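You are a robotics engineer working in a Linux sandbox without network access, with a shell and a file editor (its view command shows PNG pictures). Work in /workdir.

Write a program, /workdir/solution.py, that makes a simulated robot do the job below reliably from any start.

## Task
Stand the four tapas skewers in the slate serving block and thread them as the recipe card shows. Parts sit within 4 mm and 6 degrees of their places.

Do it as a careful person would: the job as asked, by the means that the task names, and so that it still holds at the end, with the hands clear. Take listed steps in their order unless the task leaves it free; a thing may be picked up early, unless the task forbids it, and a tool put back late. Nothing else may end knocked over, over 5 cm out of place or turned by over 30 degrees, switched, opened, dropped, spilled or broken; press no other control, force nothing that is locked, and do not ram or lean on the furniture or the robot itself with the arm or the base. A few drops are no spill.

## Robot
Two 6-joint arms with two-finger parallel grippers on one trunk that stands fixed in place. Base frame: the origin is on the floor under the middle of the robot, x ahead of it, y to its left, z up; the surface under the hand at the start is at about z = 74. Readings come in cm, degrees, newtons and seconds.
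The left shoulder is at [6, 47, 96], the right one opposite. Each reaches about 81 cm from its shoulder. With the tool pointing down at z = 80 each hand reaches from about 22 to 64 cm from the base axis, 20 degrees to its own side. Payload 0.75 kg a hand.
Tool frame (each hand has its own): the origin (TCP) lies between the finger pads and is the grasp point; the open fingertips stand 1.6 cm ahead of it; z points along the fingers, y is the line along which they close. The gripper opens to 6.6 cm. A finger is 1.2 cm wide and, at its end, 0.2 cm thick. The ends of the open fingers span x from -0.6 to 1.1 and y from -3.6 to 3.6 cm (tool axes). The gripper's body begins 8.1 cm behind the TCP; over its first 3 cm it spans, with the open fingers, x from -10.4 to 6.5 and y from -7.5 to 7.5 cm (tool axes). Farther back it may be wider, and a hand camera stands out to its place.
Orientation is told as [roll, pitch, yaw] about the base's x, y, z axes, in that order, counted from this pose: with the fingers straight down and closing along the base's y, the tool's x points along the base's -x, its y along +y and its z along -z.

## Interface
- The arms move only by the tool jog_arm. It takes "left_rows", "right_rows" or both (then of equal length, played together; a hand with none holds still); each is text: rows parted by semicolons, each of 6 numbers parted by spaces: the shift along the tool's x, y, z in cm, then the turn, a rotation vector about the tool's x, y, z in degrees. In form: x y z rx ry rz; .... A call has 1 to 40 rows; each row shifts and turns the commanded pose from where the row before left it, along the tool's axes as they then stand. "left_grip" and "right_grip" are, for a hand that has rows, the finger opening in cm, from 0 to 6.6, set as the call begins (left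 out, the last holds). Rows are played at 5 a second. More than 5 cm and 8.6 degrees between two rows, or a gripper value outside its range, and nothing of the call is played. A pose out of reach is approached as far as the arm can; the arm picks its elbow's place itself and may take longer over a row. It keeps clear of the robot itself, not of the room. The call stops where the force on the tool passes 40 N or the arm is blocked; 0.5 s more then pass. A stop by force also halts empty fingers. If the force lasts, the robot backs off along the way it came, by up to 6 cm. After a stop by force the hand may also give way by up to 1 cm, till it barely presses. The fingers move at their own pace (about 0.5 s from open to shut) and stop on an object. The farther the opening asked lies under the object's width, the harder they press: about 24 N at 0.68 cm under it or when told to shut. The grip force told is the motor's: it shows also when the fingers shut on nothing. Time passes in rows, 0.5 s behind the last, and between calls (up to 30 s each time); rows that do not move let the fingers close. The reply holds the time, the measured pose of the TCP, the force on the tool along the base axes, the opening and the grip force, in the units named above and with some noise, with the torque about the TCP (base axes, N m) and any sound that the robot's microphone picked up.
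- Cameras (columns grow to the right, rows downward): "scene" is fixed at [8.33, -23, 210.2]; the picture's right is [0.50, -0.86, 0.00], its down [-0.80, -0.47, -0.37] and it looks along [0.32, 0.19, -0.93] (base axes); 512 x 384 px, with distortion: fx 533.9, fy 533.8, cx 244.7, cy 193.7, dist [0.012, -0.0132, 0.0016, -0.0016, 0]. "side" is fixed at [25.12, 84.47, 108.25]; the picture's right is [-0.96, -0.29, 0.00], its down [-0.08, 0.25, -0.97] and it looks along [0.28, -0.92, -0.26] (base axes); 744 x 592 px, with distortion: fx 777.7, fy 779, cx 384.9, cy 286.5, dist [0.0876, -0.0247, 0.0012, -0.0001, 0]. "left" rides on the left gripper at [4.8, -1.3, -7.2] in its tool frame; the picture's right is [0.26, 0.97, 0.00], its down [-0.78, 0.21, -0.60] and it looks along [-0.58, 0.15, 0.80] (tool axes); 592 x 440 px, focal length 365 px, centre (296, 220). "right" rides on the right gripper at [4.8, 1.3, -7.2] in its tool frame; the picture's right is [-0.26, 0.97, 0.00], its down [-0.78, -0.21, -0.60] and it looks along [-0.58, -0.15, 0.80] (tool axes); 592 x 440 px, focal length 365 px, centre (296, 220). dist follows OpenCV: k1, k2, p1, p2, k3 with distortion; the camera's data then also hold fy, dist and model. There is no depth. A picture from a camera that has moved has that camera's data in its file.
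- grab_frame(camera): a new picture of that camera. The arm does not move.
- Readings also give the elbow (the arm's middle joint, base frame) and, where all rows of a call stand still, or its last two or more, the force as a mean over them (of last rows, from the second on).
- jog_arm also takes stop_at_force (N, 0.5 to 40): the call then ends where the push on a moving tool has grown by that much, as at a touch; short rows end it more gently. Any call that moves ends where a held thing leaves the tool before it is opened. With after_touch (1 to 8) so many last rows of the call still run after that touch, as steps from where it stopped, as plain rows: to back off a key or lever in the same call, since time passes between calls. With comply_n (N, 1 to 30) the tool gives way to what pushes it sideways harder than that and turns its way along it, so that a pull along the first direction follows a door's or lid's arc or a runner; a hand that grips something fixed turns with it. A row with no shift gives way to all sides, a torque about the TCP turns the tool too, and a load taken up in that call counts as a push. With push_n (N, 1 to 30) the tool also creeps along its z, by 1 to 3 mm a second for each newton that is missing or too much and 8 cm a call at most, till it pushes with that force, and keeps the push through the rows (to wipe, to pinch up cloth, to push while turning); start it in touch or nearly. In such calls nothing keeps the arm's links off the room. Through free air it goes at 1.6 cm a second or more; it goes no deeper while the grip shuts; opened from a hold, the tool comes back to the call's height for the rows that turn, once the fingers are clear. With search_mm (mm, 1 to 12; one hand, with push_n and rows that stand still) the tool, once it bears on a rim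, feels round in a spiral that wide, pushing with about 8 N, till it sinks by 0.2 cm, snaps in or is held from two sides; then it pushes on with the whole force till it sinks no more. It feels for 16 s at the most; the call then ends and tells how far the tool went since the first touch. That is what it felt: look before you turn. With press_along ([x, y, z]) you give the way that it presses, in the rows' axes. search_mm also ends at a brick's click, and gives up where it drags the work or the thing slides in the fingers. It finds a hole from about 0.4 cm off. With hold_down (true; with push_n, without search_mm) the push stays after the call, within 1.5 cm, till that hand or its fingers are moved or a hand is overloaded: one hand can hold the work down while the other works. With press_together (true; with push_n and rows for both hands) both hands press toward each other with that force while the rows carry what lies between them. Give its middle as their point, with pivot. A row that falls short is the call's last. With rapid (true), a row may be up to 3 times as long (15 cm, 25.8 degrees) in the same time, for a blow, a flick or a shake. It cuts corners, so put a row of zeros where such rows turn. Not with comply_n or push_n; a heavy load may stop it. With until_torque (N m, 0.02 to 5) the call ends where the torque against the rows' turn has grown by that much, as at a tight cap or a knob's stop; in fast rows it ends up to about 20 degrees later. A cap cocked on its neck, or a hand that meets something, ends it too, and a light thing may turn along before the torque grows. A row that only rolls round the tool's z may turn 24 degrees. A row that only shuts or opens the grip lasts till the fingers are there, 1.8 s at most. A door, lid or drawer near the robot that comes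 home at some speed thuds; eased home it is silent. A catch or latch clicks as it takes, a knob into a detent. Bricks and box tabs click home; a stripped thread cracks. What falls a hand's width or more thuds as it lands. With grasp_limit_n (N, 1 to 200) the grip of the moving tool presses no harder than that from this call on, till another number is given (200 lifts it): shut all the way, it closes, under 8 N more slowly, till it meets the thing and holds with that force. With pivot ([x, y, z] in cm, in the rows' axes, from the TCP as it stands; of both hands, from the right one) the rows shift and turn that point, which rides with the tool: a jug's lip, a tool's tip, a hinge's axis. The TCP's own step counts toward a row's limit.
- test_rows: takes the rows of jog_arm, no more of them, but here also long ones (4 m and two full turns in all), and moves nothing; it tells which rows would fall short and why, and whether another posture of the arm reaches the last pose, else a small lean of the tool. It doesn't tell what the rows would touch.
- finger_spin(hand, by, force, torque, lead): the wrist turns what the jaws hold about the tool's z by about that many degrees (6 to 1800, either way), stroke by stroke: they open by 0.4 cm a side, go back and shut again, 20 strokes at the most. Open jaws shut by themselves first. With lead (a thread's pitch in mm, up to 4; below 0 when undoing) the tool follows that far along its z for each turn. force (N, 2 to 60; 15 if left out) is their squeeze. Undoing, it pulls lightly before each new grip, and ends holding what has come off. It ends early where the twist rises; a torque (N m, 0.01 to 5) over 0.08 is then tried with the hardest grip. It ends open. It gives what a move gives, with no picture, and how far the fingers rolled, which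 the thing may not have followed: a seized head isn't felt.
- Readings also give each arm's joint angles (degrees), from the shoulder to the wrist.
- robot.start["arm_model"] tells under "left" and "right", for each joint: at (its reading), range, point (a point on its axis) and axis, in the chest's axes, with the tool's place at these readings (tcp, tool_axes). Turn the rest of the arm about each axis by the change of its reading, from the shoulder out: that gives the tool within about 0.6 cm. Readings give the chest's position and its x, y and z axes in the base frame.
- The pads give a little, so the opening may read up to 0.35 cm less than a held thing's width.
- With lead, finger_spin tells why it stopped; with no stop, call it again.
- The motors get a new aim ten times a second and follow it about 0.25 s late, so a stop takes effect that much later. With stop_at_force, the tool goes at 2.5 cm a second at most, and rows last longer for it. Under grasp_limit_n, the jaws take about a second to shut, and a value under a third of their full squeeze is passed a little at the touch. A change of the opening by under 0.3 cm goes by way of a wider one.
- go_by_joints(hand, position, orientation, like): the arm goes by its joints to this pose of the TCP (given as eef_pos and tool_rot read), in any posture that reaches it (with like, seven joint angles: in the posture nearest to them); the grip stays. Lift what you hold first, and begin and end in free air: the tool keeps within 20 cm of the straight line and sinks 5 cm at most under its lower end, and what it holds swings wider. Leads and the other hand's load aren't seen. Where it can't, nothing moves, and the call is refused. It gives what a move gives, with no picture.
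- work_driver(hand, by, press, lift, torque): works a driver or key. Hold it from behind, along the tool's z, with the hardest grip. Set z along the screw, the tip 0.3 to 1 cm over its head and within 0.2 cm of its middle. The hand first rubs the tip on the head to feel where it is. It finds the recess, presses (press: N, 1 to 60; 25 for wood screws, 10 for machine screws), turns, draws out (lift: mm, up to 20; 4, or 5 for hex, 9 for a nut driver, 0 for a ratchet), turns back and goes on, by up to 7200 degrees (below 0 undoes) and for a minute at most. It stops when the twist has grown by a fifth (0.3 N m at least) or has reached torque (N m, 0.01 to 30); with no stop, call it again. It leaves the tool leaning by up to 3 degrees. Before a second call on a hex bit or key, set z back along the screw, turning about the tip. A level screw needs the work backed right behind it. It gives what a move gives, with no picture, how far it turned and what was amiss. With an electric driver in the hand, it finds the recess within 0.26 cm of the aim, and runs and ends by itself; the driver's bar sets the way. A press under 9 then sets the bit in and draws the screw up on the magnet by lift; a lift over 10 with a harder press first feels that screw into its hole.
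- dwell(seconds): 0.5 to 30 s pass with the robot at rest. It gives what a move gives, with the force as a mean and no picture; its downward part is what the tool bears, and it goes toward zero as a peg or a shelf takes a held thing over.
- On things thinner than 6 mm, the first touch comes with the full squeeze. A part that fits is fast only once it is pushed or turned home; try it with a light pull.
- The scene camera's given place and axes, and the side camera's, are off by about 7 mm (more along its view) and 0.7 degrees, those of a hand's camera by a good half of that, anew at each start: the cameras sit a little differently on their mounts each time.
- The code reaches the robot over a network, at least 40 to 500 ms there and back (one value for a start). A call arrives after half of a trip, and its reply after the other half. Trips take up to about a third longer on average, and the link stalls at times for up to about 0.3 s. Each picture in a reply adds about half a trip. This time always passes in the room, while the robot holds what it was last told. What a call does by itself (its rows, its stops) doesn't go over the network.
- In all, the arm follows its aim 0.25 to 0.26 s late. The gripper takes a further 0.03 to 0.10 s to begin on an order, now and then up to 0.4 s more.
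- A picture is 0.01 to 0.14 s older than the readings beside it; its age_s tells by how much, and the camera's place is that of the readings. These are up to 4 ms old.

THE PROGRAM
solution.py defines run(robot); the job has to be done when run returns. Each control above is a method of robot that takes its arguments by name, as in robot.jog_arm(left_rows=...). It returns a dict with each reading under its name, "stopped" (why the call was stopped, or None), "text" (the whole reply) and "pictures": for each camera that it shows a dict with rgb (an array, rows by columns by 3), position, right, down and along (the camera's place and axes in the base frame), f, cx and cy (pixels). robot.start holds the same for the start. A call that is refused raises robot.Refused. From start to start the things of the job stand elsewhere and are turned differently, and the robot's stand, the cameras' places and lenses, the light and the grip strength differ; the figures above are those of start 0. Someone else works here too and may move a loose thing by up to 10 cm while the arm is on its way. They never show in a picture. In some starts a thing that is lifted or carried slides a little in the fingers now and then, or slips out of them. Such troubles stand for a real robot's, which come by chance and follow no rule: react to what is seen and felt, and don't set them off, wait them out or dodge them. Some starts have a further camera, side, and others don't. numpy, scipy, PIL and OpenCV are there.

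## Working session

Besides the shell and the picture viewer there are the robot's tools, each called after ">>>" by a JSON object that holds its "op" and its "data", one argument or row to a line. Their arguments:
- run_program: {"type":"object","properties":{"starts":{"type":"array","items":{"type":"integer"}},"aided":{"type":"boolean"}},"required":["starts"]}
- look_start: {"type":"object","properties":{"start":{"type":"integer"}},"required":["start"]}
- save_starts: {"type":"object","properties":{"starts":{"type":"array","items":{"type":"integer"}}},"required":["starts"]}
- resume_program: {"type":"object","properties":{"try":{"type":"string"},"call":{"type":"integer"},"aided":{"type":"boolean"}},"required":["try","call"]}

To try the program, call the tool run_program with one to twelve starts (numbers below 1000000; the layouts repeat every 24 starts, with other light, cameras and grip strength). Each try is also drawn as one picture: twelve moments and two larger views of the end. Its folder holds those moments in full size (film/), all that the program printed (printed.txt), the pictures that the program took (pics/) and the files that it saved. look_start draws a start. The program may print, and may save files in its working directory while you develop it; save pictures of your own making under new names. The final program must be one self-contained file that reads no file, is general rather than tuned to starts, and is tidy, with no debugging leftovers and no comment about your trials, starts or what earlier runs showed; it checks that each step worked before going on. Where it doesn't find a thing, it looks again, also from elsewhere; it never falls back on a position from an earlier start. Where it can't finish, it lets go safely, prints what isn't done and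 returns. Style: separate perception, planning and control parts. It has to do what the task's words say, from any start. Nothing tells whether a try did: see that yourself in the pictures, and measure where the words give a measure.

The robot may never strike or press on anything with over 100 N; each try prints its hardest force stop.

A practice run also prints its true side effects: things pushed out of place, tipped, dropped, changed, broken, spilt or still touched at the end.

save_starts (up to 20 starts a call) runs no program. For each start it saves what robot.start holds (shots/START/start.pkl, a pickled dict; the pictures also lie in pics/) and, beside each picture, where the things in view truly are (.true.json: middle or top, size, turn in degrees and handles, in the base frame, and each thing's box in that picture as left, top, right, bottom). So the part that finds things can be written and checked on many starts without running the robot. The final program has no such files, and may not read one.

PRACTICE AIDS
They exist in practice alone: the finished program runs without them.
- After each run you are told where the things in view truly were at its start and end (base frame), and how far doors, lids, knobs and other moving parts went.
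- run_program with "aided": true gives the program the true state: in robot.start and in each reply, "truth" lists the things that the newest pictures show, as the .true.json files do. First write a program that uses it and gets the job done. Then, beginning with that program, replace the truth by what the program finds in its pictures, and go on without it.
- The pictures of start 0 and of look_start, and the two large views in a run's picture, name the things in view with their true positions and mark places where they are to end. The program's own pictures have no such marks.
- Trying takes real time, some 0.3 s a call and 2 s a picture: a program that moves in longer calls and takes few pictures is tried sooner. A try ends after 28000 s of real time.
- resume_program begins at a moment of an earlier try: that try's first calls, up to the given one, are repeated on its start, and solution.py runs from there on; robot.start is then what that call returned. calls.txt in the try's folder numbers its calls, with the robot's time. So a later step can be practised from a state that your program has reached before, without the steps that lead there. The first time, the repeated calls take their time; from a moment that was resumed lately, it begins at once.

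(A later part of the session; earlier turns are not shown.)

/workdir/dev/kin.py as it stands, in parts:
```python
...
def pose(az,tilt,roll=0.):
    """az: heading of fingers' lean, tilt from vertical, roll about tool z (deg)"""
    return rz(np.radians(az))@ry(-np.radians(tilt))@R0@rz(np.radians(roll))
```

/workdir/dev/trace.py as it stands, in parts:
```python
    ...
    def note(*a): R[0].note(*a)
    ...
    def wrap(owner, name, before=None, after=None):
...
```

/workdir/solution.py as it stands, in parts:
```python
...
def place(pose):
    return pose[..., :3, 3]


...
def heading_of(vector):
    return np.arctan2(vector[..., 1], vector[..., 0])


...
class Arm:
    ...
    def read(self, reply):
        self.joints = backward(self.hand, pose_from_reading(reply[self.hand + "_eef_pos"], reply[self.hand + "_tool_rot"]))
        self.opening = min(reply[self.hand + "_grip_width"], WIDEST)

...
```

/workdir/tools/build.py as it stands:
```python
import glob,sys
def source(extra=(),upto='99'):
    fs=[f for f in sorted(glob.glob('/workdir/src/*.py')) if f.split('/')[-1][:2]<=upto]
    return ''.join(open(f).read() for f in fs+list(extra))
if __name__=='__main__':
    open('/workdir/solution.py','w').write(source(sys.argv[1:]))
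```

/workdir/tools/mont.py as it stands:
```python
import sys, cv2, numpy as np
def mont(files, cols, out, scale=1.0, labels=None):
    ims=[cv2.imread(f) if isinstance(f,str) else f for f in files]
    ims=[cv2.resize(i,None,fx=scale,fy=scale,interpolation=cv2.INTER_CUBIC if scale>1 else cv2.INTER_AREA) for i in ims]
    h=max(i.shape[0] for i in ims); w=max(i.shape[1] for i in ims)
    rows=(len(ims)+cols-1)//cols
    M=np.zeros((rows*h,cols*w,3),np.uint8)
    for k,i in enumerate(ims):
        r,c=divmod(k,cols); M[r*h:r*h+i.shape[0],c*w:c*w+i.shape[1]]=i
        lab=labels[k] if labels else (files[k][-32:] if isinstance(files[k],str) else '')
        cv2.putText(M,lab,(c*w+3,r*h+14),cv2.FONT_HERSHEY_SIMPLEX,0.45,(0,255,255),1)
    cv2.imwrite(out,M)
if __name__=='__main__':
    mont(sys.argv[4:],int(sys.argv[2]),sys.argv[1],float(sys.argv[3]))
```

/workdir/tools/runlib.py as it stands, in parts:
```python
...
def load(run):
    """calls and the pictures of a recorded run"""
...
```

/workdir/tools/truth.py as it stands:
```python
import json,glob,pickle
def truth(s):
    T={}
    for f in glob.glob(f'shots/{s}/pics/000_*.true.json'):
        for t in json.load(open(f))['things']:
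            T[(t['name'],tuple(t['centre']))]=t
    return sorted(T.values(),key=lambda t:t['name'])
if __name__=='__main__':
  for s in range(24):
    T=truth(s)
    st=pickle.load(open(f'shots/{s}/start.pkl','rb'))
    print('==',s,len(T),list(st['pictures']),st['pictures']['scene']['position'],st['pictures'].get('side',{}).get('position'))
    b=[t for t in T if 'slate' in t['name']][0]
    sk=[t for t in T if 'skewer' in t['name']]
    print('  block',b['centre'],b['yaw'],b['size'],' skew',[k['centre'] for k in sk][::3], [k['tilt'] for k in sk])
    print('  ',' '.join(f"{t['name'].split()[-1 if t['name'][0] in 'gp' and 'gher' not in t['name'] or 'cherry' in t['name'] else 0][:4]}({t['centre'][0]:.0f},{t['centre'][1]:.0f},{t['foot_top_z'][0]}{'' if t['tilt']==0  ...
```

View /workdir/runs/024_start31219/film.png

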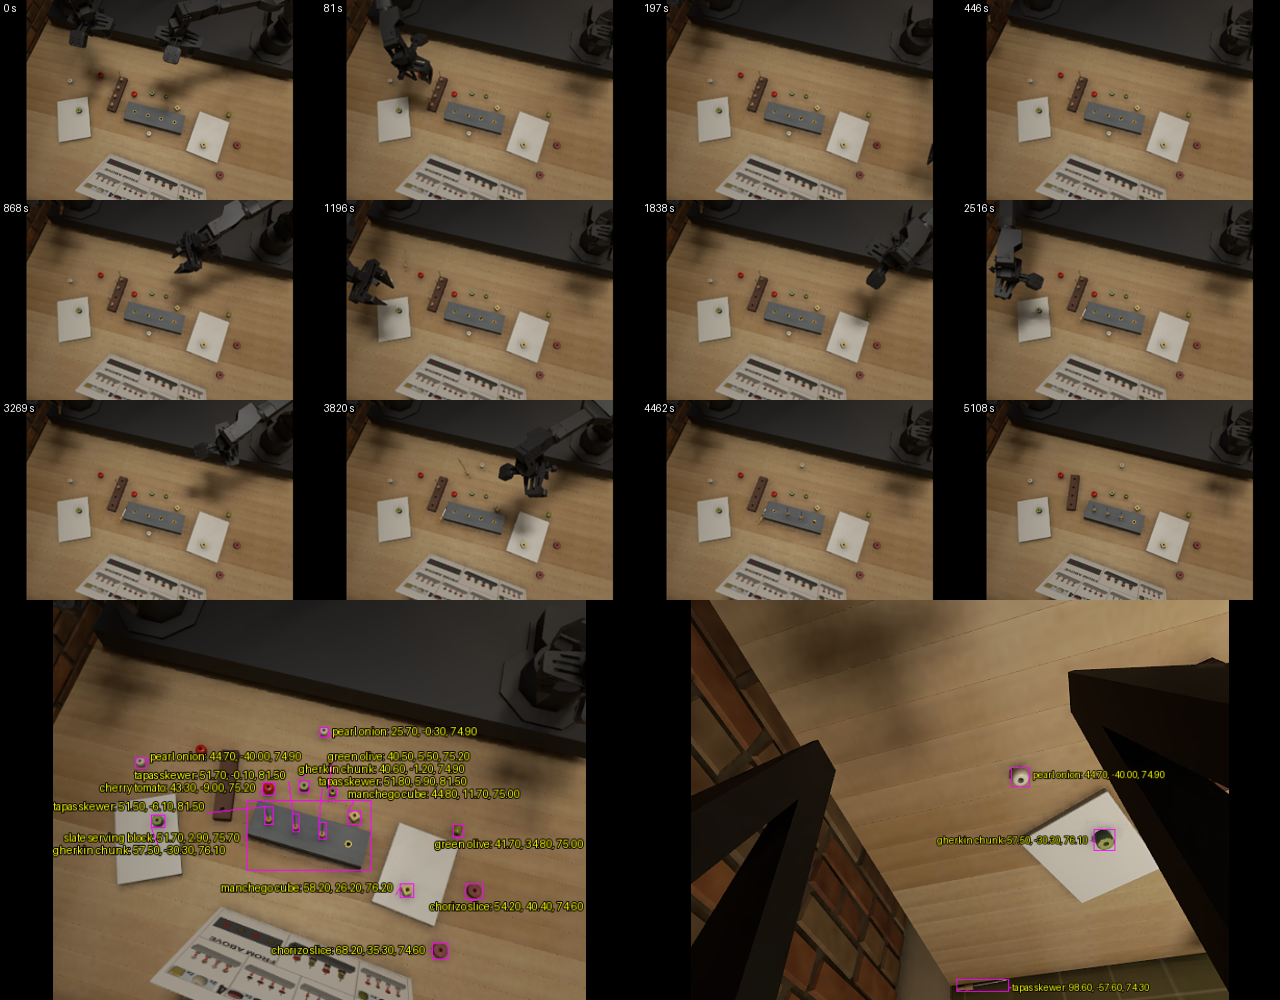

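View /workdir/runs/024_start33620/film.png

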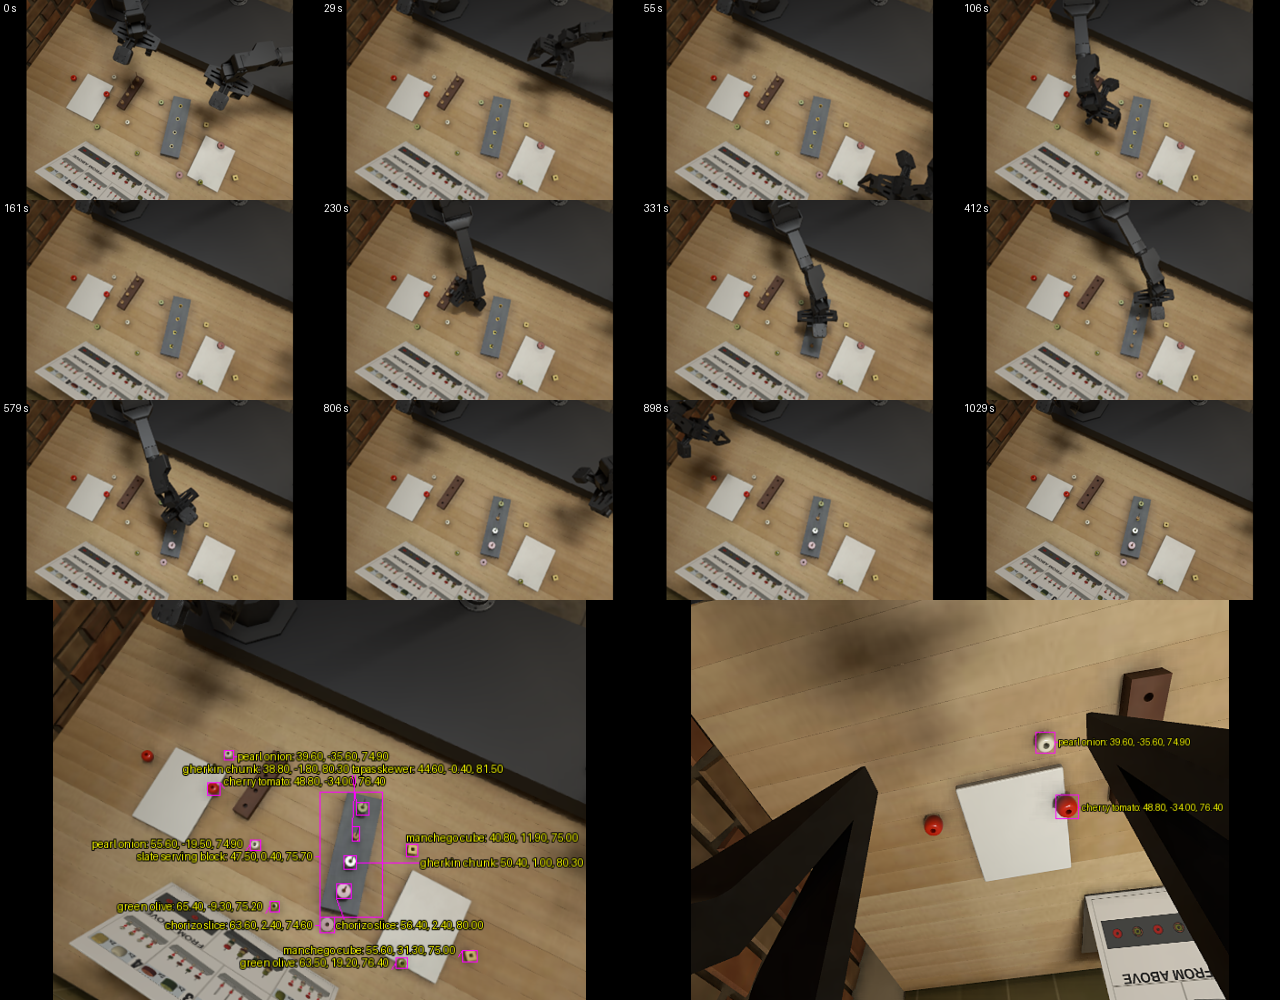

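```bash
cd /workdir; cat tools/runlib.py; cat tools/lib.py | head -40; head -c 600 runs/024_start31219/calls.txt; df -h /workdir | tail -1
```

```text
from lib import *
def load(run):
    """calls and the pictures of a recorded run"""
    C=pickle.load(open(run+'/calls.pkl','rb'))
    files=[f for f in sorted(glob.glob(run+'/pics/*.png'),key=lambda f:int(f.split('/')[-1].split('_')[0])) if '/000_' not in f]
    P=[]; last=C[0][2]
    for k,(n,kw,r) in enumerate(C):
        if k==0 or isinstance(r,str): continue
        if 'left_eef_pos' in r: last=r
        if n=='grab_frame':
            c=kw['camera']; P.append(dict(call=k,cam=c,meta=r['pictures'][c],file=files[len(P)] if len(P)<len(files) else None,r=last,truth=r.get('truth')))
            assert P[-1]['file'] is None or c in P[-1]['file'],(P[-1]['file'],c)
    return C,P
def joints_of(h,r): return backward(h,pose_from_reading(r[h+'_eef_pos'],r[h+'_tool_rot']))
def mkview(cal,p): h=p['cam']; return cal[h].view(picture(p),joints_of(h,p['r']),min(6.6,p['r'][h+'_grip_width']))
def calibrated(run,verbose=True):
    s=int(run.split('start')[1])
    if os.path.exists(run+'/calls.pkl'):
        C,P=load(run); st=C[0][2]; sel={h:[p for p in P if p['cam']==h][1:9] for h in HANDS}
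    else:
        st=start(s); P=oldrun(run); sel={h:[p for p in P if p['cam']==h and p['tag'] in ('cal','')][:12] for h in HANDS}
    cal={h:Calibration(h,inverse(pose_from_reading(st[h+'_eef_pos'],st[h+'_tool_rot']))@camera_pose(st['pictures'][h]),View(start(0)['pictures'][h])) for h in HANDS}
    views={h:[mkview(cal,p) for p in sel[h]] for h in HANDS}
    T=truethings(truth(s%24)); b=[x for x in T if x.name=='block'][0]; true=b.pose.copy(); t=time.time()
    q=calibrate(cal,b,views); off=b.pose@inverse(true)
    if verbose:
        print(run,q,'blk err',twist_of(inverse(true)@b.pose),'%.1f s'%(time.time()-t))
        for h in HANDS: e=cal[h].errors; print('  ',np.degrees(e[:6]),np.degrees(e[6:10]),e[10:13],np.degrees(e[13:16]),e[16:])
    for x in T:
        if x is not b: x.pose=off@x.pose
    return cal,b,T,P,off
def surveyed(run):
    cal,b,T,P,off=calibrated(run,False); V=[]
    for p in P:
        if p['cam'] in HANDS:
            v=mkview(cal,p); o=[h for h in HANDS if h!=p['cam']][0]; v.screens+=arm_bodies(o,joints_of(o,p['r']),6.6); V.append(v)
    p=P[0]; sc=View(picture(p)); sc.screens=[x for h in HANDS for x in arm_bodies(h,joints_of(h,p['r']),6.6)]; sc.wood=table_tone([sc])
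    return cal,b,T,V,sc
RUNS=[f'runs/010_start{s}' for s in (1,2,6,11,13,14,15,16,19,21,22,23)]
class Replay:
    def __init__(s,run):
        s.run=run='/workdir/runs/'+run; s.C,s.P=load(run); st=s.C[0][2]; s.by={p['call']:p for p in s.P}
        s.cal={h:Calibration(h,inverse(pose_from_reading(st[h+'_eef_pos'],st[h+'_tool_rot']))@camera_pose(st['pictures'][h]),View(dict(st['pictures'][h],rgb=np.zeros((440,592,3),np.uint8)))) for h in HANDS}
        s.states=sorted(int(f[-8:-4]) for f in glob.glob(run+'/state_*.pkl')); s.table(0)
    def table(s,call):
        n=max([k for k in s.states if k<=call] or s.states[:1]); d=s.state=pickle.load(open(s.run+'/state_%04d.pkl'%n,'rb'))
        for h in HANDS: s.cal[h].errors=d['errors'][h]; s.cal[h].wood=d['wood'][h]
        t=Table([Thing(*x) for x in d['slabs']]); t.unsure=set(); t.loose=[Thing(*x) for x in d['loose']]; t.stacks=[[Thing(*x) for x in k] for k in d['stacks']]
        return t
    def view(s,call): return mkview(s.cal,s.by[call])
    def pics(s,a,b): return [k for k in s.by if a<=k<=b]
    def show(s,calls,name,cols=3,z=0.7):
        ims=[]
        for k in calls:
            im=cv2.resize(cv2.imread(s.by[k]['file']),(int(592*z),int(440*z)),interpolation=cv2.INTER_AREA); cv2.putText(im,str(k),(4,16),0,.6,(0,255,255),2); ims.append(im)
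        grid(ims,name,cols)
def grid(ims,name,cols=3):
    ims=list(ims)+[np.zeros_like(ims[0])]*(-len(ims)%cols)
    cv2.imwrite('/workdir/view/'+name+'.png',np.vstack([np.hstack(ims[i:i+cols]) for i in range(0,len(ims),cols)]))
def commands(C):
    """per jog call: dict(call,hand,cmds (rows x6), q0, q1, t0,t1, force)"""
    cmd={h:None for h in HANDS}; out=[]; last=C[0][2]
    for k,(n,kw,r) in enumerate(C):
        if k==0 or isinstance(r,str) or 'left_eef_pos' not in r: continue
        if n=='go_by_joints': cmd[kw['hand']]=pose_from_reading(kw['position'],kw['orientation'])
        if n=='jog_arm':
            h='left' if 'left_rows' in kw else 'right'
            if cmd[h] is not None:
                before=backward(h,cmd[h]); P=[]
                for row in kw[h+'_rows'].split(';'):
                    v=np.array(row.split(),float); cmd[h]=cmd[h]@frame(v[:3],turn(np.radians(v[3:]))); P.append(cmd[h])
                out.append(dict(call=k,hand=h,c0=before,cmds=backward(h,np.array(P)),q0=joints_of(h,last),q1=joints_of(h,r),t0=last['clock'],t1=r['clock'],force=r[h+'_force'],stopped=r['stopped'],w=r[h+'_grip_width']))
                if r['stopped']: cmd[h]=None
        last=r
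    return out
def views(R,a,b):
    V=[]
    for k in R.pics(a,b):
        p=R.by[k]
        if p['cam'] not in HANDS: continue
        v=R.view(k); o=[h for h in HANDS if h!=p['cam']][0]; v.screens+=arm_bodies(o,joints_of(o,p['r']),6.6); v.k=k; V.append(v)
    return V
import glob,sys,pickle,json,time,os
sys.path.insert(0,'/workdir/tools')
for _f in sorted(glob.glob('/workdir/src/*.py')): exec(compile(open(_f).read(),_f,'exec'))
from mont import mont
from truth import truth
np.set_printoptions(precision=2,suppress=True,linewidth=200)
def start(s): return pickle.load(open(f'/workdir/shots/{s}/start.pkl','rb'))
def oldrun(run):
    L=pickle.load(open(run+'/log.pkl','rb')); out=[]
    files=[f for f in sorted(glob.glob(run+'/pics/*.png')) if '/000_' not in f]
    for e in L:
        if e['kind']!='pic': continue
        for c,cam in e['r']['cams'].items():
            out.append(dict(cam=c,tag=e['tag'],r=e['r'],file=files[len(out)],meta=cam))
    return out
def picture(p): return dict(p['meta'],rgb=cv2.imread(p['file'])[...,::-1])
def draw(view,things,img=None,z=1,bodies=()):
    img=cv2.resize(view.rgb[...,::-1],None,fx=z,fy=z,interpolation=cv2.INTER_CUBIC) if img is None else img
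    for t in things:
        o=outline(t.shape,t.pose,view,bodies)
        for p,m in zip(o.pixels,o.outer): cv2.circle(img,tuple(((p+.5)*z-.5).round().astype(int)),1 if z>1 else 0,(255,0,255) if m else (255,255,0),-1)
    return img
def crop(view,t,r=2.6,size=200,mark=True,bodies=(),centre=None):
    c=place(t.pose) if centre is None else centre; u=view.project(c[None])[0]; k=size/(2*r*view.scale(c))
    M=np.array([[k,0,size/2-k*u[0]],[0,k,size/2-k*u[1]]]); img=cv2.warpAffine(view.rgb[...,::-1].copy(),M,(size,size),flags=cv2.INTER_CUBIC)
    if mark:
        o=outline(t.shape,t.pose,view,bodies)
        for p,m in zip(o.pixels,o.outer): cv2.circle(img,tuple((M@np.r_[p,1]).round().astype(int)),0 if size<250 else 1,(255,0,255) if m else (255,255,0),-1)
    return img
SHORT={'slate serving block':'block','tapas skewer':'skewer','chorizo slice':'chorizo','manchego cube':'manchego','green olive':'olive','gherkin chunk':'gherkin','pearl onion':'onion','cherry tomato':'tomato'}
def truethings(T):
    out=[]
    for t in T:
        n=SHORT[t['name']]; c=np.array(t['centre'],float)
        if n=='block': c[2]-=1.7
        if n=='skewer': c[2]-=3.1
        th=Thing(n,frame(c,about(2,np.radians(t['yaw'])))); th.tilt=t['tilt']; out.append(th)
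    return out
1 0.9 s go_by_joints
2 3.3 s go_by_joints
3 4.3 s go_by_joints
4 6.0 s go_by_joints
5 6.4 s grab_frame
6 12.1 s jog_arm
7 12.4 s grab_frame
8 16.5 s jog_arm
9 16.8 s grab_frame
10 20.8 s jog_arm
11 21.1 s grab_frame
12 28.3 s jog_arm
13 28.7 s grab_frame
14 37.7 s jog_arm
15 38.1 s grab_frame
16 43.1 s jog_arm
17 43.4 s grab_frame
18 47.8 s jog_arm
19 48.2 s grab_frame
20 52.4 s jog_arm
21 52.7 s grab_frame
22 57.6 s jog_arm
23 62.6 s jog_arm
24 62.9 s grab_frame
25 66.3 s jog_arm
26 66.6 s grab_frame
27 72.0 s jog_arm
28 72.3 s grab_frame
29 76.3 s jog_arm
30 76.6 s grab_frame
31 80.6 s jog_a/dev/vda        252G  8.0G   74G  10% /
```

```bash
cd /workdir; cat dev/exp4.py; cat > dev/limit.py <<'E'

def hooks(START, wrap, note, WP):
    class Enough(Exception): pass
    def check(*a, **k):
        if len(WP[0].robot.calls) > {31219: 300}.get(START, 5000): raise Enough()
    wrap(Job, 'step', before=check)
    wrap(Table, 'update', after=lambda r, s, v: note('slabs', [(t.name, place(t.pose), round(np.degrees(heading_of(t.pose[:3, 0]))), t in s.unsure) for t in s.slabs]))
E
python3 tools/build.py dev/record.py dev/limit.py dev/trace.py && python3 -c "import ast;ast.parse(open('solution.py').read())" && echo ok
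```

```text
def hooks(start, wrap, note, WP):
    step = Job.step
    Job.step = lambda s: step(s) if sum(len(k) for k in s.table.stacks) < 6 else False
ok
```

>>> {"op": "run_program", "data": {
  "starts": [31219,33620]
}}

```text
start 31219: the program ran to its end; ended at 900 s after 309 calls; force stops 0; side effects: tapa skewer is still touched; picture: runs/025_start31219/film.png
truly, at the start (base frame, cm): slate serving block middle [52.0, 3.0, 75.7], turned -90.0 degrees; tapas skewer middle [38.9, -16.2, 80.9], turned -92.0 degrees; chorizo slice middle [68.2, 35.3, 74.6], turned -46.0 degrees; manchego cube middle [44.8, 11.7, 75.0], turned -40.0 degrees; green olive middle [41.7, 34.8, 75.0], turned 109.0 degrees; tapas skewer middle [43.1, -16.3, 80.9], turned -92.0 degrees; gherkin chunk middle [40.6, -1.2, 74.9], turned -163.0 degrees; pearl onion middle [59.3, 2.5, 74.9], turned -14.0 degrees; cherry tomato middle [43.3, -9.0, 75.2], turned 142.0 degrees; tapas skewer middle [47.3, -16.5, 80.9], turned -92.0 degrees; chorizo slice middle [54.2, 40.4, 74.6], turned 41.0 degrees; manchego cube middle [58.2, 26.2, 76.2], turned -55.0 degrees; green olive middle [40.5, 5.5, 75.2], turned 7.0 degrees; tapas skewer middle [51.5, -16.6, 80.9], turned -92.0 degrees; gherkin chunk middle [57.5, -30.3, 76.1], turned 138.0 degrees; pearl onion middle [44.7, -40.0, 74.9], turned -63.0 degrees
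truly, at the end (base frame, cm): slate serving block middle [52.0, 3.0, 75.7], turned -90.0 degrees; tapas skewer middle [38.8, -16.2, 80.9], turned -92.0 degrees; chorizo slice middle [68.2, 35.3, 74.6], turned -46.0 degrees; manchego cube middle [44.8, 11.7, 75.0], turned -40.0 degrees; green olive middle [41.7, 34.8, 75.0], turned 109.0 degrees; tapas skewer middle [43.0, -16.4, 80.9], turned -92.0 degrees; gherkin chunk middle [40.6, -1.2, 74.9], turned -163.0 degrees; pearl onion middle [59.3, 2.5, 74.9], turned -14.0 degrees; cherry tomato middle [43.3, -9.0, 75.2], turned 142.0 degrees; tapas skewer middle [22.8, -42.4, 104.0], turned -17.0 degrees; chorizo slice middle [54.2, 40.4, 74.6], turned 41.0 degrees; manchego cube middle [58.2, 26.2, 76.2], turned -55.0 degrees; green olive middle [40.5, 5.5, 75.2], turned 7.0 degrees; tapas skewer middle [51.4, -16.7, 80.9], turned -92.0 degrees; gherkin chunk middle [57.5, -30.3, 76.1], turned 138.0 degrees; pearl onion middle [44.7, -40.0, 74.9], turned -63.0 degrees
Setback: the right arm found no free way.
Setback: the right arm found no free way.
ution.py", line 2604, in run
    Job(workplace).work()
    ~~~~~~~~~~~~~~~~~~~^^
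  File "solution.py", line 2499, in work
    if not self.step():
           ~~~~~~~~~^^
  File "solution.py", line 2665, in w
    if before: before(*a, **k)
               ~~~~~~^^^^^^^^^
  File "solution.py", line 2650, in check
    if len(WP[0].robot.calls) > {31219: 300}.get(START, 5000): raise Enough()
                                                               ^^^^^^^^^^^^^^
<run_path>.hooks.<locals>.Enough

start 33620: the program ran to its end; ended at 1399 s after 751 calls; force stops 0; side effects: none; picture: runs/025_start33620/film.png
truly, at the start (base frame, cm): slate serving block middle [47.5, 0.4, 75.7], turned 13.0 degrees; tapas skewer middle [36.5, -24.5, 80.9], turned -94.0 degrees; chorizo slice middle [46.3, 21.0, 75.8], turned -165.0 degrees; manchego cube middle [40.8, 11.9, 75.0], turned -163.0 degrees; green olive middle [65.4, -9.3, 75.2], turned 34.0 degrees; tapas skewer middle [40.7, -24.8, 80.9], turned -94.0 degrees; gherkin chunk middle [63.4, -30.4, 74.9], turned 143.0 degrees; pearl onion middle [39.6, -35.6, 74.9], turned 175.0 degrees; cherry tomato middle [48.8, -34.0, 76.4], turned 11.0 degrees; tapas skewer middle [44.9, -25.1, 80.9], turned -94.0 degrees; chorizo slice middle [65.1, 10.5, 74.6], turned 38.0 degrees; manchego cube middle [55.6, 31.3, 75.0], turned 38.0 degrees; green olive middle [63.8, 19.1, 76.4], turned -101.0 degrees; tapas skewer middle [49.1, -25.4, 80.9], turned -94.0 degrees; gherkin chunk middle [40.6, -10.3, 74.9], turned 151.0 degrees; pearl onion middle [55.6, -19.5, 74.9], turned -116.0 degrees
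truly, at the end (base frame, cm): slate serving block middle [47.5, 0.4, 75.7], turned 13.0 degrees; tapas skewer middle [50.4, 1.0, 81.5], turned 0.0 degrees; chorizo slice middle [44.6, -0.3, 80.0], turned 147.0 degrees; manchego cube middle [56.3, 2.5, 81.7], turned -78.0 degrees; green olive middle [56.4, 2.5, 83.9], turned 7.0 degrees; tapas skewer middle [56.3, 2.5, 81.5], turned 32.0 degrees; gherkin chunk middle [50.5, 1.1, 80.3], turned -126.0 degrees; pearl onion middle [50.4, 1.1, 82.1], turned 39.0 degrees; cherry tomato middle [50.6, 1.0, 84.3], turned -137.0 degrees; tapas skewer middle [38.8, -1.7, 81.5], turned 2.0 degrees; chorizo slice middle [56.3, 2.4, 80.0], turned 3.0 degrees; manchego cube middle [44.5, -0.3, 81.7], turned 14.0 degrees; green olive middle [44.6, -0.3, 83.9], turned -119.0 degrees; tapas skewer middle [44.6, -0.4, 81.5], turned -152.0 degrees; gherkin chunk middle [38.8, -1.8, 80.3], turned -156.0 degrees; pearl onion middle [38.9, -1.7, 82.1], turned -63.0 degrees
Setback: the chorizo has moved.
The gherkin did not go straight into place; trying again.
The gherkin did not go straight into place; trying again.
The onion did not go straight into place; trying again.
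The onion did not go straight into place; trying again.
The onion did not go straight into place; trying again.
Hole 1: done.
Hole 2: done.
Hole 3: done.
Hole 4: done.
```

```bash
cd /workdir; cut -c1-330 runs/025_start31219/notes.txt | grep -v " seated\| follow" | head -50; echo; grep -n -A14 "has moved" runs/025_start33620/notes.txt | grep -v " seated"| cut -c1-250
```

```text
39 calibrated {'left': np.float64(0.9326996477404288), 'right': np.float64(0.9384833737578637)}
75 slabs [('block', array([52.58,  3.11, 74.  ]), -90, False), ('card', array([45. , 10.5, 74. ]), 5, True), ('rack', array([ 45.75, -16.3 ,  74.  ]), 178, False), ('board', array([54.36, 27.73, 74.  ]), 173, False), ('board', array([ 61.99, -31.72,  74.  ]), 25, False)]
75 update 33 views; missing {'manchego': 2, 'onion': 1, 'card': 1} stacks [0, 0, 0, 0] blk [52.58  3.11 74.  ] ['olive [42.37 34.91 75.02] t85 h168']
75 === right skewer [ 47.86 -16.38  77.84] t1 h0 -> 1 cost 8.7 lean 50 drop 0.0 open 3.0
82  track skewer [ 47.83 -16.38  77.77] t0 h0
84  track skewer [ 47.83 -16.4   77.78] t0 h0
88  held 0.94 [ 0.24 -0.01  1.4 ] moved 0.12 0.3 axis [ 0.77 -0.01 -0.64] w 1.28
93 !!! Setback the right arm found no free way
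105 slabs [('block', array([52.57,  3.1 , 74.  ]), -90, False), ('card', array([45. , 10.5, 74. ]), 5, True), ('rack', array([ 45.75, -16.3 ,  74.  ]), 178, False), ('board', array([54.31, 27.77, 74.  ]), 173, False), ('board', array([ 61.99, -31.72,  74.  ]), 25, False)]
105 update 3 views; missing {'manchego': 2, 'onion': 1, 'card': 1} stacks [0, 0, 0, 0] blk [52.57  3.1  74.  ] ['olive [42.37 34.91 75.02] t85 h168']
151 slabs [('block', array([52.56,  3.09, 74.  ]), -90, False), ('card', array([45. , 10.5, 74. ]), 5, True), ('rack', array([ 45.56, -16.39,  74.  ]), 178, False), ('board', array([54.34, 27.67, 74.  ]), 173, False), ('board', array([ 61.97, -31.68,  74.  ]), 25, False)]
151 update 22 views; missing {'manchego': 2, 'onion': 1, 'card': 1} stacks [0, 0, 0, 0] blk [52.56  3.09 74.  ] ['olive [42.37 34.85 75.02] t85 h-8']
193 slabs [('block', array([52.55,  3.12, 74.  ]), -90, False), ('card', array([45. , 10.5, 74. ]), 5, True), ('rack', array([ 45.69, -16.42,  74.  ]), 178, False), ('board', array([54.34, 27.71, 74.  ]), 173, False), ('board', array([ 61.94, -31.74,  74.  ]), 25, False)]
193 update 20 views; missing {'manchego': 2, 'onion': 1, 'card': 1} stacks [0, 0, 0, 0] blk [52.55  3.12 74.  ] ['olive [42.35 34.88 75.  ] t88 h171']
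193 === right skewer [ 47.83 -16.4   77.78] t0 h0 -> 1 cost 5.6 lean 1 drop 0.0 open 1.3
199 !!! Setback the right arm found no free way
212 slabs [('block', array([52.61,  3.12, 74.  ]), -90, False), ('card', array([45. , 10.5, 74. ]), 5, True), ('rack', array([ 45.59, -16.42,  74.  ]), 178, False), ('board', array([54.05, 27.67, 74.  ]), 173, False), ('board', array([ 61.94, -31.74,  74.  ]), 25, False)]
212 update 3 views; missing {'manchego': 2, 'onion': 1, 'card': 1} stacks [0, 0, 0, 0] blk [52.61  3.12 74.  ] ['olive [42.35 34.88 75.  ] t88 h171']
263 slabs [('block', array([52.57,  3.11, 74.  ]), -90, False), ('card', array([45. , 10.5, 74. ]), 5, True), ('rack', array([ 45.64, -16.41,  74.  ]), 178, False), ('board', array([54.36, 27.71, 74.  ]), 173, False), ('board', array([ 62.  , -31.72,  74.  ]), 25, False)]
263 update 24 views; missing {'manchego': 2, 'onion': 1, 'card': 1} stacks [0, 0, 0, 0] blk [52.57  3.11 74.  ] ['olive [42.38 34.9  75.01] t86 h-9']
309 slabs [('block', array([52.59,  3.12, 74.  ]), -90, False), ('card', array([45. , 10.5, 74. ]), 5, True), ('rack', array([ 45.69, -16.43,  74.  ]), 178, False), ('board', array([54.31, 27.65, 74.  ]), 173, False), ('board', array([ 62.07, -31.76,  74.  ]), 25, False)]
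309 update 22 views; missing {'manchego': 2, 'onion': 1, 'card': 1} stacks [0, 0, 0, 0] blk [52.59  3.12 74.  ] ['olive [42.4  34.89 75.02] t85 h171']
309 Traceback (most recent call last):
  File "solution.py", line 2710, in run
    try: inner(R[0])
         ~~~~~^^^^^^
  File "solution.py", line 2604, in run
    Job(workplace).work()
    ~~~~~~~~~~~~~~~~~~~^^
  File "solution.py", line 2499, in work
    if not self.step():
           ~~~~~~~~~^^
  File "solution.py", line 2665, in w
    if before: before(*a, **k)
               ~~~~~~^^^^^^^^^
  File "solution.py", line 2650, in check
    if len(WP[0].robot.calls) > {31219: 300}.get(START, 5000): raise Enough()
                                                               ^^^^^^^^^^^^^^
<run_path>.hooks.<locals>.Enough

309 END cpu 95 clock 0

88:281 !!! Setback the chorizo has moved
89-293  follow 0.89 manchego [40.74 11.93 75.03] t1 h18 d [-0.07 -0.04 -0.01] 3
90-293  follow 0.98 manchego [55.6  31.32 75.01] t0 h39 d [ 0.01 -0.03 -0.01] 3
91-293  follow 0.11 chorizo [44.73 20.83 75.85] t0 h0 d [-1.6  -0.24 -0.03] 3
95-293 slabs [('block', array([47.51,  0.32, 74.  ]), -167, False), ('card', array([ 72.66, -10.81,  74.  ]), -5, False), ('rack', array([ 42.76, -24.93,  74.  ]), 176, False), ('board', array([ 52.81, -40.7 ,  74.  ]), 0, False), ('board', array([54
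96-293 update 3 views; missing {} stacks [2, 2, 1, 1] blk [47.51  0.32 74.  ] []
97-293 === left chorizo [52.26 19.03 75.85] t0 h0 -> 2 cost 1.5 lean 15 drop 0.0 open 4.6
98-297  follow 0.94 chorizo [52.24 19.06 75.86] t1 h0 d [-0.02  0.04  0.01] 2
99-299  track chorizo [52.24 19.06 75.84] t0 h0
100-301  track chorizo [52.24 19.05 75.86] t0 h0
101-305  held 0.90 [0.36 0.01 1.43] moved 0.10 0.4 axis [-0.27  0.01 -0.96] w 2.84
102-311  held 0.95 [0.39 0.01 1.41] moved 0.04 0.8 axis [-0.28  0.01 -0.96] w 2.84
```

```bash
cd /workdir; cat src/42_looks.py; sed -n 1,200p src/35_calibration.py
```

```text
# =============================================================================
# Planning: where to look from
# =============================================================================

def lookouts(calibration, room, random):
    """Random tool poses high over the table from which the hand's camera looks down."""
    side = np.sign(SHOULDER[calibration.hand][1])
    joints = np.radians(random.uniform([-35, -25, -55, -45, 45, -160], [70, 55, 45, 45, 115, 160], (9000, 6)))
    tools = calibration.tool(joints * [-side, 1, 1, 1, 1, 1])
    x, y, z = place(tools).T
    tools = tools[(x > 24.0) & (x < 72.0) & (side * y > -14.0) & (side * y < 62.0) & (z > 93.0) & (z < 108.0)
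                  & ((tools @ calibration.mount())[:, 2, 2] < -0.62) & (tools[:, 2, 2] < -0.6)]
    tools = tools[np.isfinite(strain(calibration, tools))]
    return tools[room.clearance(calibration.hand, shifted(tools, -2.0 * UP), WIDEST) >= AMPLE]


def prospects(calibration, tools, points, opening=WIDEST, load=None):
    """For each tool pose and point, how well the camera would see it: 0 if not at all, else its pixels to the cm."""
    lens, mount = calibration.lens, calibration.mount()
    local = carry(inverse(tools @ mount), points)
    seen = lens.within(lens.pixels(local), 15.0)
    for body, pose in finger_bodies(np.eye(4), opening) + (load.bodies() if load else []):
        camera = inverse(pose) @ mount
        seen[seen] = ~body.cuts(place(camera), carry(camera, local[seen]), 0.2)
    return seen * lens.focal[0] / np.linalg.norm(local, axis=-1)


def in_order(calibration, tools, start):
    """Tool poses ordered so that each is near the one before."""
    joints, left, ordered = [calibration.joints_for(tool) for tool in tools], list(range(len(tools))), []
    while left:
        ordered.append(min(left, key=lambda index: np.abs((joints[index] - start) * [2, 2, 2, 1, 1, 1]).max()))
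        start = joints[ordered[-1]]
        left.remove(ordered[-1])
    return [tools[index] for index in ordered]


def calibration_poses(calibration, room, block, random, count=8):
    """Tool poses that show the block from postures as unlike each other as can be."""
    tools = lookouts(calibration, room, random)
    seen = prospects(calibration, tools, carry(block.pose, block.shape.skin[::6]))
    merit = np.mean(np.minimum(seen, 11.0), 1)
    tools = tools[merit >= min(0.8 * merit.max(), np.sort(merit)[-5 * count])]
    joints = calibration.joints_for(tools) * [2.0, 2.0, 1.5, 1.5, 1.5, 0.8]
    chosen = [int(np.argmin(np.linalg.norm(joints - joints.mean(0), axis=1)))]
    while len(chosen) < count:
        chosen.append(int(np.linalg.norm(joints[:, None] - joints[chosen], axis=2).min(1).argmax()))
    return list(tools[chosen])


def worth(calibration, tools, points):
    """From 0 to 1 for each tool pose and point: whether the camera would see it steeply and from near."""
    steep = unit(place(tools @ calibration.mount())[:, None] - points)[..., 2]
    return np.clip(prospects(calibration, tools, points) / 4.0 - 1.5, 0.0, 1.0) * np.clip(4.0 * steep - 2.0, 0.0, 1.0)


def covering_poses(calibrations, room, points, wanted, random):
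    """For each hand, tool poses that between them show each point as often as is wanted."""
    options = {hand: lookouts(calibrations[hand], room, random) for hand in HANDS}
    worths = np.concatenate([worth(calibrations[hand], options[hand], points) for hand in HANDS])
    eyes = np.concatenate([place(options[hand] @ calibrations[hand].mount()) for hand in HANDS])
    options, chosen = [(hand, tool) for hand in HANDS for tool in options[hand]], {hand: [] for hand in HANDS}
    while True:
        gains = np.minimum(worths, wanted).sum(1)
        best = gains.argmax()
        if gains[best] < max(0.3, 0.025 * len(points)):
            return chosen
        chosen[options[best][0]].append(options[best][1])
        wanted = np.maximum(wanted - worths[best], 0.0)
        worths[np.linalg.norm(eyes - eyes[best], axis=1) < 8.0] = 0.0


def vantage(calibration, room, tool, points, opening, load, apart_from, random):
    """A free tool pose near another that shows some points well, and from other sides than some eyes do."""
    offsets = random.uniform([-6.0, -6.0, 0.0], [6.0, 6.0, 7.0], (500, 3)) - 3.0 * tool[:3, 2] * [1.0, 1.0, 0.0]
    turns = random.normal(0.0, 0.16, (500, 3))
    tools = frame(place(tool) + offsets, turn(turns) @ axes(tool))
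    merit = (np.minimum(prospects(calibration, tools, points, opening, load), 22.0).mean(1) / 4.0
             - 0.3 * strain(calibration, tools) - 0.08 * np.linalg.norm(offsets, axis=1) - np.linalg.norm(turns, axis=1))
    sights = unit(place(tools @ calibration.mount()) - points.mean(0))
    if len(apart_from):
        parallax = np.linalg.norm(sights[:, None] - unit(np.array(apart_from) - points.mean(0)), axis=2).min(1)
        merit += 6.0 * np.minimum(parallax, 0.45)
    best = np.argsort(-merit)[:min(80, np.isfinite(merit).sum())]
    if len(best):
        best = best[room.clearance(calibration.hand, tools[best], opening, load) > 1.6]
    return tools[best[0]] if len(best) else None


def spots_around(spot, radius):
    spots = GRID[::5, ::5][on_worktop(GRID[::5, ::5])] + (TABLE + 1.0) * UP
    return spots[np.linalg.norm((spots - spot)[:, :2], axis=1) < radius]


# =============================================================================
# Perception: where the tools and their cameras truly are
# =============================================================================

class Calibration:
    """How an arm's readings relate to the true poses of its tool and its camera.

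    The errors are six joint offsets, the give of four joints under the arm's weight, a shift of the
    shoulder, and a turn and a shift of the camera on its mount.
    """

    SPREAD = np.concatenate([np.radians([0.8] * 3 + [2.5] * 3 + [0.6] * 4), [0.3] * 3,
                             np.radians([0.35] * 3), [0.25, 0.25, 0.7]])
    MOUNT = slice(13, 19)

    def __init__(self, hand, nominal_mount, lens):
        self.hand, self.nominal_mount, self.lens = hand, nominal_mount, lens
        self.errors = np.zeros(len(self.SPREAD))
        self.wood = np.zeros(3, np.float32)

    def deflection(self, joints, errors):
        give = np.zeros(errors.shape[:-1] + (6,))
        give[..., 1:5] = errors[..., 6:10]
        return errors[..., :6] + give * gravity_load(self.hand, joints)

    def tool(self, joints, errors=None):
        errors = self.errors if errors is None else errors
        return shifted(forward(self.hand, joints + self.deflection(joints, errors)), errors[..., 10:13])

    def mount(self, errors=None):
        return self.nominal_mount @ nudge((self.errors if errors is None else errors)[..., self.MOUNT])

    def joints_for(self, tool):
        """The joint readings at which the tool truly has a pose."""
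        true = backward(self.hand, shifted(tool, -self.errors[10:13]))
        return true - self.deflection(true - self.errors[:6], self.errors)

    def span(self, tool):
        """How far the wrist is from the shoulder at a tool pose."""
        return np.linalg.norm(wrist_offset(self.hand, shifted(tool, -self.errors[10:13])), axis=-1)

    def view(self, picture, joints, opening):
        view = View(picture)
        view.joints, view.opening = joints, opening
        return self.situate(view)

    def situate(self, view):
        """Puts a view of this hand's camera where it truly was."""
        view.tool, view.wood = self.tool(view.joints), self.wood
        view.pose, view.screens = view.tool @ self.mount(), finger_bodies(view.tool, view.opening)
        return view


def table_tone(views):
    """The tone of the table's wood in one camera's views."""
    spots = np.stack(np.meshgrid(np.arange(24.0, 70.0), np.arange(-45.0, 45.0), [TABLE]), -1).reshape(-1, 3)
    return commonest(np.concatenate([tones(view.sample(view.project(spots[view.shows(spots, margin=0.8)])))
                                     for view in views]))


def sight_fingers(calibration, views):
    """Finds the fingers' outline, which stays put while the table moves behind it, and fits the mount to it."""
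    view = views[0]
    steady = np.percentile([other.rgb[..., 0] for other in views], 75, axis=0).astype(np.float32)
    stretches = [(np.linspace(start, end, count), np.tile(np.subtract(end, start), (count, 1)),
                  np.tile(outward, (count, 1))) for start, end, outward, count in FINGER_OUTLINE]
    points, tangents, outward = (np.concatenate(column) for column in zip(*stretches))
    fingers = finger_frames(view.opening)
    points = np.concatenate([carry(finger, points) for finger in fingers])
    tangents, outward = (np.concatenate([ways @ axes(finger) for finger in fingers]) for ways in (tangents, outward))
    errors, sighting = np.zeros(6), None
    for reach in (45, 25, 10, 5, 3):
        seen_from = inverse(calibration.nominal_mount @ nudge(errors))
        local = carry(seen_from, points)
        across = np.cross(tangents @ axes(seen_from).T, local)
        normals = unit(across[:, :2] * np.sign(np.sum(across * (outward @ axes(seen_from).T), 1))[:, None])
        offsets = np.arange(-reach - 2.0, reach + 2.1, 0.25)
        pixels = view.pixels(local)[:, None] + offsets[:, None] * normals[:, None]
        profile = view.sample(pixels, steady)
        rise = (profile[:, 8:] - profile[:, :-8]) * (profile[:, :-8] < 0.6 * np.median(steady[:120]))
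        rise = cv2.GaussianBlur(rise * view.within(pixels[:, 4:-4]), (9, 1), 2.0)
        found = pixels[np.arange(len(points)), rise.argmax(1) + 4]
        sighting = Sighting(points, found, normals, 1.0 * (rise.max(1) > 12.0))
        errors = settle(lambda trial: misses(view, inverse(calibration.nominal_mount @ nudge(trial)), sighting),
                        errors, Calibration.SPREAD[Calibration.MOUNT], 0.2 * sighting.weights, max(0.5, reach / 6), 6)
    calibration.errors[Calibration.MOUNT] = errors
    return sighting


def flat_nudge(values):
    """The frame for a shift along the table and a turn about the vertical."""
    return frame(values * [1.0, 1.0, 0.0], about(2, values[..., 2]))


def adjust(calibrations, block, views, fingers, sightings, softness):
    """Fits the arms' errors and the block's pose to the sightings of the block and of the fingers."""
    count, origin = len(Calibration.SPREAD), block.pose

    def residuals(trial):
        pose, rows = origin @ flat_nudge(trial[:, :3]), []
        for number, hand in enumerate(HANDS):
            errors = trial[:, 3 + number * count:][:, :count]
            mount = calibrations[hand].mount(errors)
            rows.append(misses(views[hand][0], inverse(mount), fingers[hand]))
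            for view, sighting in sightings[hand]:
                camera = calibrations[hand].tool(view.joints, errors) @ mount
                rows.append(misses(view, inverse(camera) @ pose, sighting))
        return np.concatenate(rows, -1)

    weights = np.concatenate([part for hand in HANDS for part in
                              [3.0 * fingers[hand].weights] + [sighting.weights for _, sighting in sightings[hand]]])
    start = np.concatenate([np.zeros(3)] + [calibrations[hand].errors for hand in HANDS])
    spread = np.concatenate([[3.0, 3.0, 0.1], Calibration.SPREAD, Calibration.SPREAD])
    values = settle(residuals, start, spread, 0.1 * weights, softness, 5)
    block.pose = origin @ flat_nudge(values[:3])
    for number, hand in enumerate(HANDS):
        calibrations[hand].errors = values[3 + number * count:][:count]
        for view in views[hand]:
            calibrations[hand].situate(view)


def calibrate(calibrations, block, views):
    """Calibrates both arms on their views of the block. Returns the share of its edges that fit, by hand."""
    fingers = {}
    for hand in HANDS:
        calibrations[hand].errors[:] = 0.0
        calibrations[hand].wood = table_tone(views[hand])
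        fingers[hand] = sight_fingers(calibrations[hand], views[hand])
        for view in views[hand]:
            calibrations[hand].situate(view)
    for search, reach in ((70, 12), (30, 8), (0, 6), (0, 3), (0, 2)):
        sightings = {hand: [] for hand in HANDS}
        for hand, view in ((hand, view) for hand in HANDS for view in views[hand]):
            lines = outline(block.shape, block.pose, view)
            if len(lines.points) > 30:
                shift = best_shift(view, block, lines, search) if search else (0.0, 0.0)
                sightings[hand].append((view, sight_edges(view, lines, reach, shift)))
        adjust(calibrations, block, views, fingers, sightings, reach / 4)
    return {hand: np.median([agreement(block, view) for view in views[hand]]) for hand in HANDS}
```

```bash
cd /workdir; ls shots | wc -l; ls shots | tr '\n' ' '; cat > tools/slabtruth.py <<'E'
from runlib import *
out={}
for d in sorted(glob.glob('/workdir/runs/02[12]_start*')):
    s=int(d.split('start')[1])%24; f=sorted(glob.glob(d+'/state_*.pkl'))[0]; st=pickle.load(open(f,'rb'))
    out[s]=st['slabs']; print(s,' '.join('%s(%.0f,%.0f,%.0f)'%(n,*place(p)[:2],np.degrees(heading_of(p[:3,0]))) for n,p in st['slabs']))
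pickle.dump(out,open('/workdir/tools/slabtruth.pkl','wb'))
E
./py tools/slabtruth.py; sed -n 1,75p src/30_views.py
```

```text
26
0 1 10 11 12 13 14 15 16 17 18 19 2 20 21 22 23 3 34 4 5 58 6 7 8 9 0 block(59,5,-65) card(73,-7,1) rack(49,-17,176) board(52,-29,0) board(48,33,19)
1 block(59,-9,-156) card(74,-3,-1) rack(52,-22,-1) board(52,24,-1) board(50,-34,2)
2 block(59,11,-8) card(76,13,-1) rack(45,-5,160) board(53,-19,1) board(62,37,178)
3 block(34,6,-92) card(69,0,3) rack(51,-15,176) board(51,-30,-0) board(53,31,176)
4 block(54,5,-92) card(72,-2,0) rack(44,-17,165) board(45,31,6) board(53,-33,6)
5 block(52,3,-87) card(74,1,8) rack(52,-15,9) board(51,-28,6) board(52,29,-0)
6 block(40,-3,-4) card(78,3,3) rack(54,-16,169) board(59,33,11) board(56,-34,177)
7 block(44,-3,-106) card(76,-15,1) rack(53,-24,21) board(52,19,-0) board(52,-39,0)
8 block(36,-16,-90) card(73,-14,-2) rack(53,-27,4) board(51,19,0) board(52,-39,1)
9 block(46,5,-6) card(70,5,4) rack(63,-23,5) board(52,19,0) board(52,-39,0)
10 block(44,-1,-143) card(75,-14,-2) rack(50,-20,18) board(53,-40,-0) board(43,22,3)
11 block(49,-10,-87) card(72,-5,4) rack(52,-27,-0) board(54,21,-2) board(57,-39,1)
12 block(55,0,-133) card(73,3,2) rack(53,-17,179) board(52,31,178) board(52,-29,-0)
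13 block(50,1,-101) card(74,-0,4) rack(46,-17,175) board(56,-33,31) board(39,29,160)
14 block(36,-18,-90) card(75,-5,-8) rack(53,-30,22) board(59,2,167) board(57,-49,172)
15 block(59,8,-44) card(75,0,-1) rack(60,-11,6) board(52,34,0) board(50,-22,1)
16 block(51,-19,-87) card(71,-14,-2) rack(51,-36,176) board(49,7,0) board(43,-48,175)
17 block(38,2,-20) card(70,3,5) rack(52,-16,166) board(52,29,0) board(43,-30,10)
18 block(40,-15,-11) card(73,-17,4) rack(53,-26,1) board(52,19,0) board(47,-39,15)
19 block(53,3,-90) card(74,10,-6) rack(46,-16,-2) board(54,28,173) board(62,-32,25)
20 block(48,0,-167) card(73,-11,-4) rack(43,-25,176) board(55,20,-1) board(53,-41,-0)
21 block(36,1,-16) card(67,-3,-7) rack(52,-21,-2) board(52,-35,0) board(48,24,170)
22 block(40,10,-21) card(74,5,2) rack(55,-5,4) board(52,-20,10) board(59,36,35)
23 block(51,5,-87) card(74,3,-3) rack(55,-16,162) board(51,32,26) board(41,-33,154)


# =============================================================================
# Perception: pictures, colours and edges
# =============================================================================

# Each colour is a stroke in the plane of log(red / green) and log(green / blue), counted from the
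# table's wood: its two ends, its width, and the range of log brightness.
COLOURS = {"wood": ((-0.04, -0.05), (0.05, 0.1), 0.04, (-1.4, 0.5)),
           "block": ((-0.22, -0.37), (-0.04, -0.14), 0.06, (-1.8, 0.05)),
           "rack": ((0.15, -0.2), (0.35, 0.0), 0.08, (-2.0, -0.45)),
           "board": ((-0.2, -0.3), (-0.1, -0.15), 0.06, (-0.3, 0.9)),
           "card": ((-0.2, -0.3), (-0.08, -0.15), 0.06, (-0.2, 0.9)),
           "skewer": ((0.0, 0.0), (0.12, 0.2), 0.08, (-1.4, 0.6)),
           "onion": ((-0.2, -0.3), (-0.06, -0.06), 0.05, (-1.0, 0.9)),
           "manchego": ((-0.11, 0.05), (0.04, 0.45), 0.05, (-1.2, 0.8)),
           "olive": ((-0.2, 0.25), (-0.13, 0.8), 0.06, (-1.7, 0.5)),
           "gherkin": ((-0.22, 0.05), (-0.36, 0.45), 0.07, (-2.2, 0.6)),
           "chorizo": ((0.4, -0.22), (0.9, 0.05), 0.12, (-2.6, -0.1)),
           "tomato": ((0.95, -0.05), (1.35, 0.5), 0.14, (-2.6, -0.1))}
TONES = np.array([[0.0, 1.0, 0.0], [1.0, -1.0, 1.0], [0.0, 0.0, -1.0]], np.float32)
OPPONENTS = np.array([[0.35, 1.0, 0.7], [0.5, -1.0, 0.7], [0.15, 0.0, -1.4]], np.float32)


def tones(rgb):
    """Log brightness, log(red / green) and log(green / blue)."""
    return np.log(np.asarray(rgb, np.float32) + 6.0) @ TONES


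def likeness(tone, name):
    """From 0 to 1: how well tones, counted from the wood's, fit a thing's colour."""
    start, end, width, (darkest, brightest) = COLOURS[name]
    stroke = np.subtract(end, start, dtype=np.float32)
    hue = tone[..., 1:] - np.float32(start)
    hue = hue - np.clip(hue @ stroke / (stroke @ stroke), 0.0, 1.0)[..., None] * stroke
    light = tone[..., 0] - np.clip(tone[..., 0], darkest, brightest)
    return np.exp(-0.5 * (np.sum(hue * hue, -1) / width**2 + (light / 0.15) ** 2))


def commonest(tone):
    """The tone that most of the given ones gather round."""
    centre = np.median(tone, axis=0)
    for width in (0.15, 0.1, 0.07, 0.05):
        distance = np.linalg.norm(tone[:, 1:] - centre[1:], axis=1)
        centre = np.median(tone[distance <= max(width, np.percentile(distance, 10))], axis=0)
    return centre


def camera_pose(picture):
    left, _, right = np.linalg.svd(np.column_stack([picture["right"], picture["down"], picture["along"]]))
    return frame(picture["position"], left @ right)


class View:
    """One picture, with its lens, the camera's pose and the bodies of the robot that are in the way."""

    def __init__(self, picture):
        self.rgb = cv2.GaussianBlur(np.ascontiguousarray(picture["rgb"]), (0, 0), 0.6)
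        self.size = np.array(self.rgb.shape[1::-1])
        self.focal = np.array([picture["f"], picture.get("fy", picture["f"])])
        self.centre = np.array([picture["cx"], picture["cy"]]) - 0.5
        self.radial = picture.get("dist", (0.0, 0.0))[:2]
        self.pose = camera_pose(picture)
        self.wood = np.zeros(3, np.float32)
        self.screens = []
        self.joints = self.tool = self.opening = None

    def pixels(self, local):
        """Pixels of points in the camera's frame."""
        flat = np.clip(local[..., :2] / np.maximum(local[..., 2:], 1e-3), -3.0, 3.0)
        away = np.minimum(np.sum(flat * flat, -1, keepdims=True), 1.0)
        pixels = flat * (1.0 + self.radial[0] * away + self.radial[1] * away**2) * self.focal + self.centre
        return np.where(local[..., 2:] > 1.0, pixels, -1000.0)

    def project(self, points):
```

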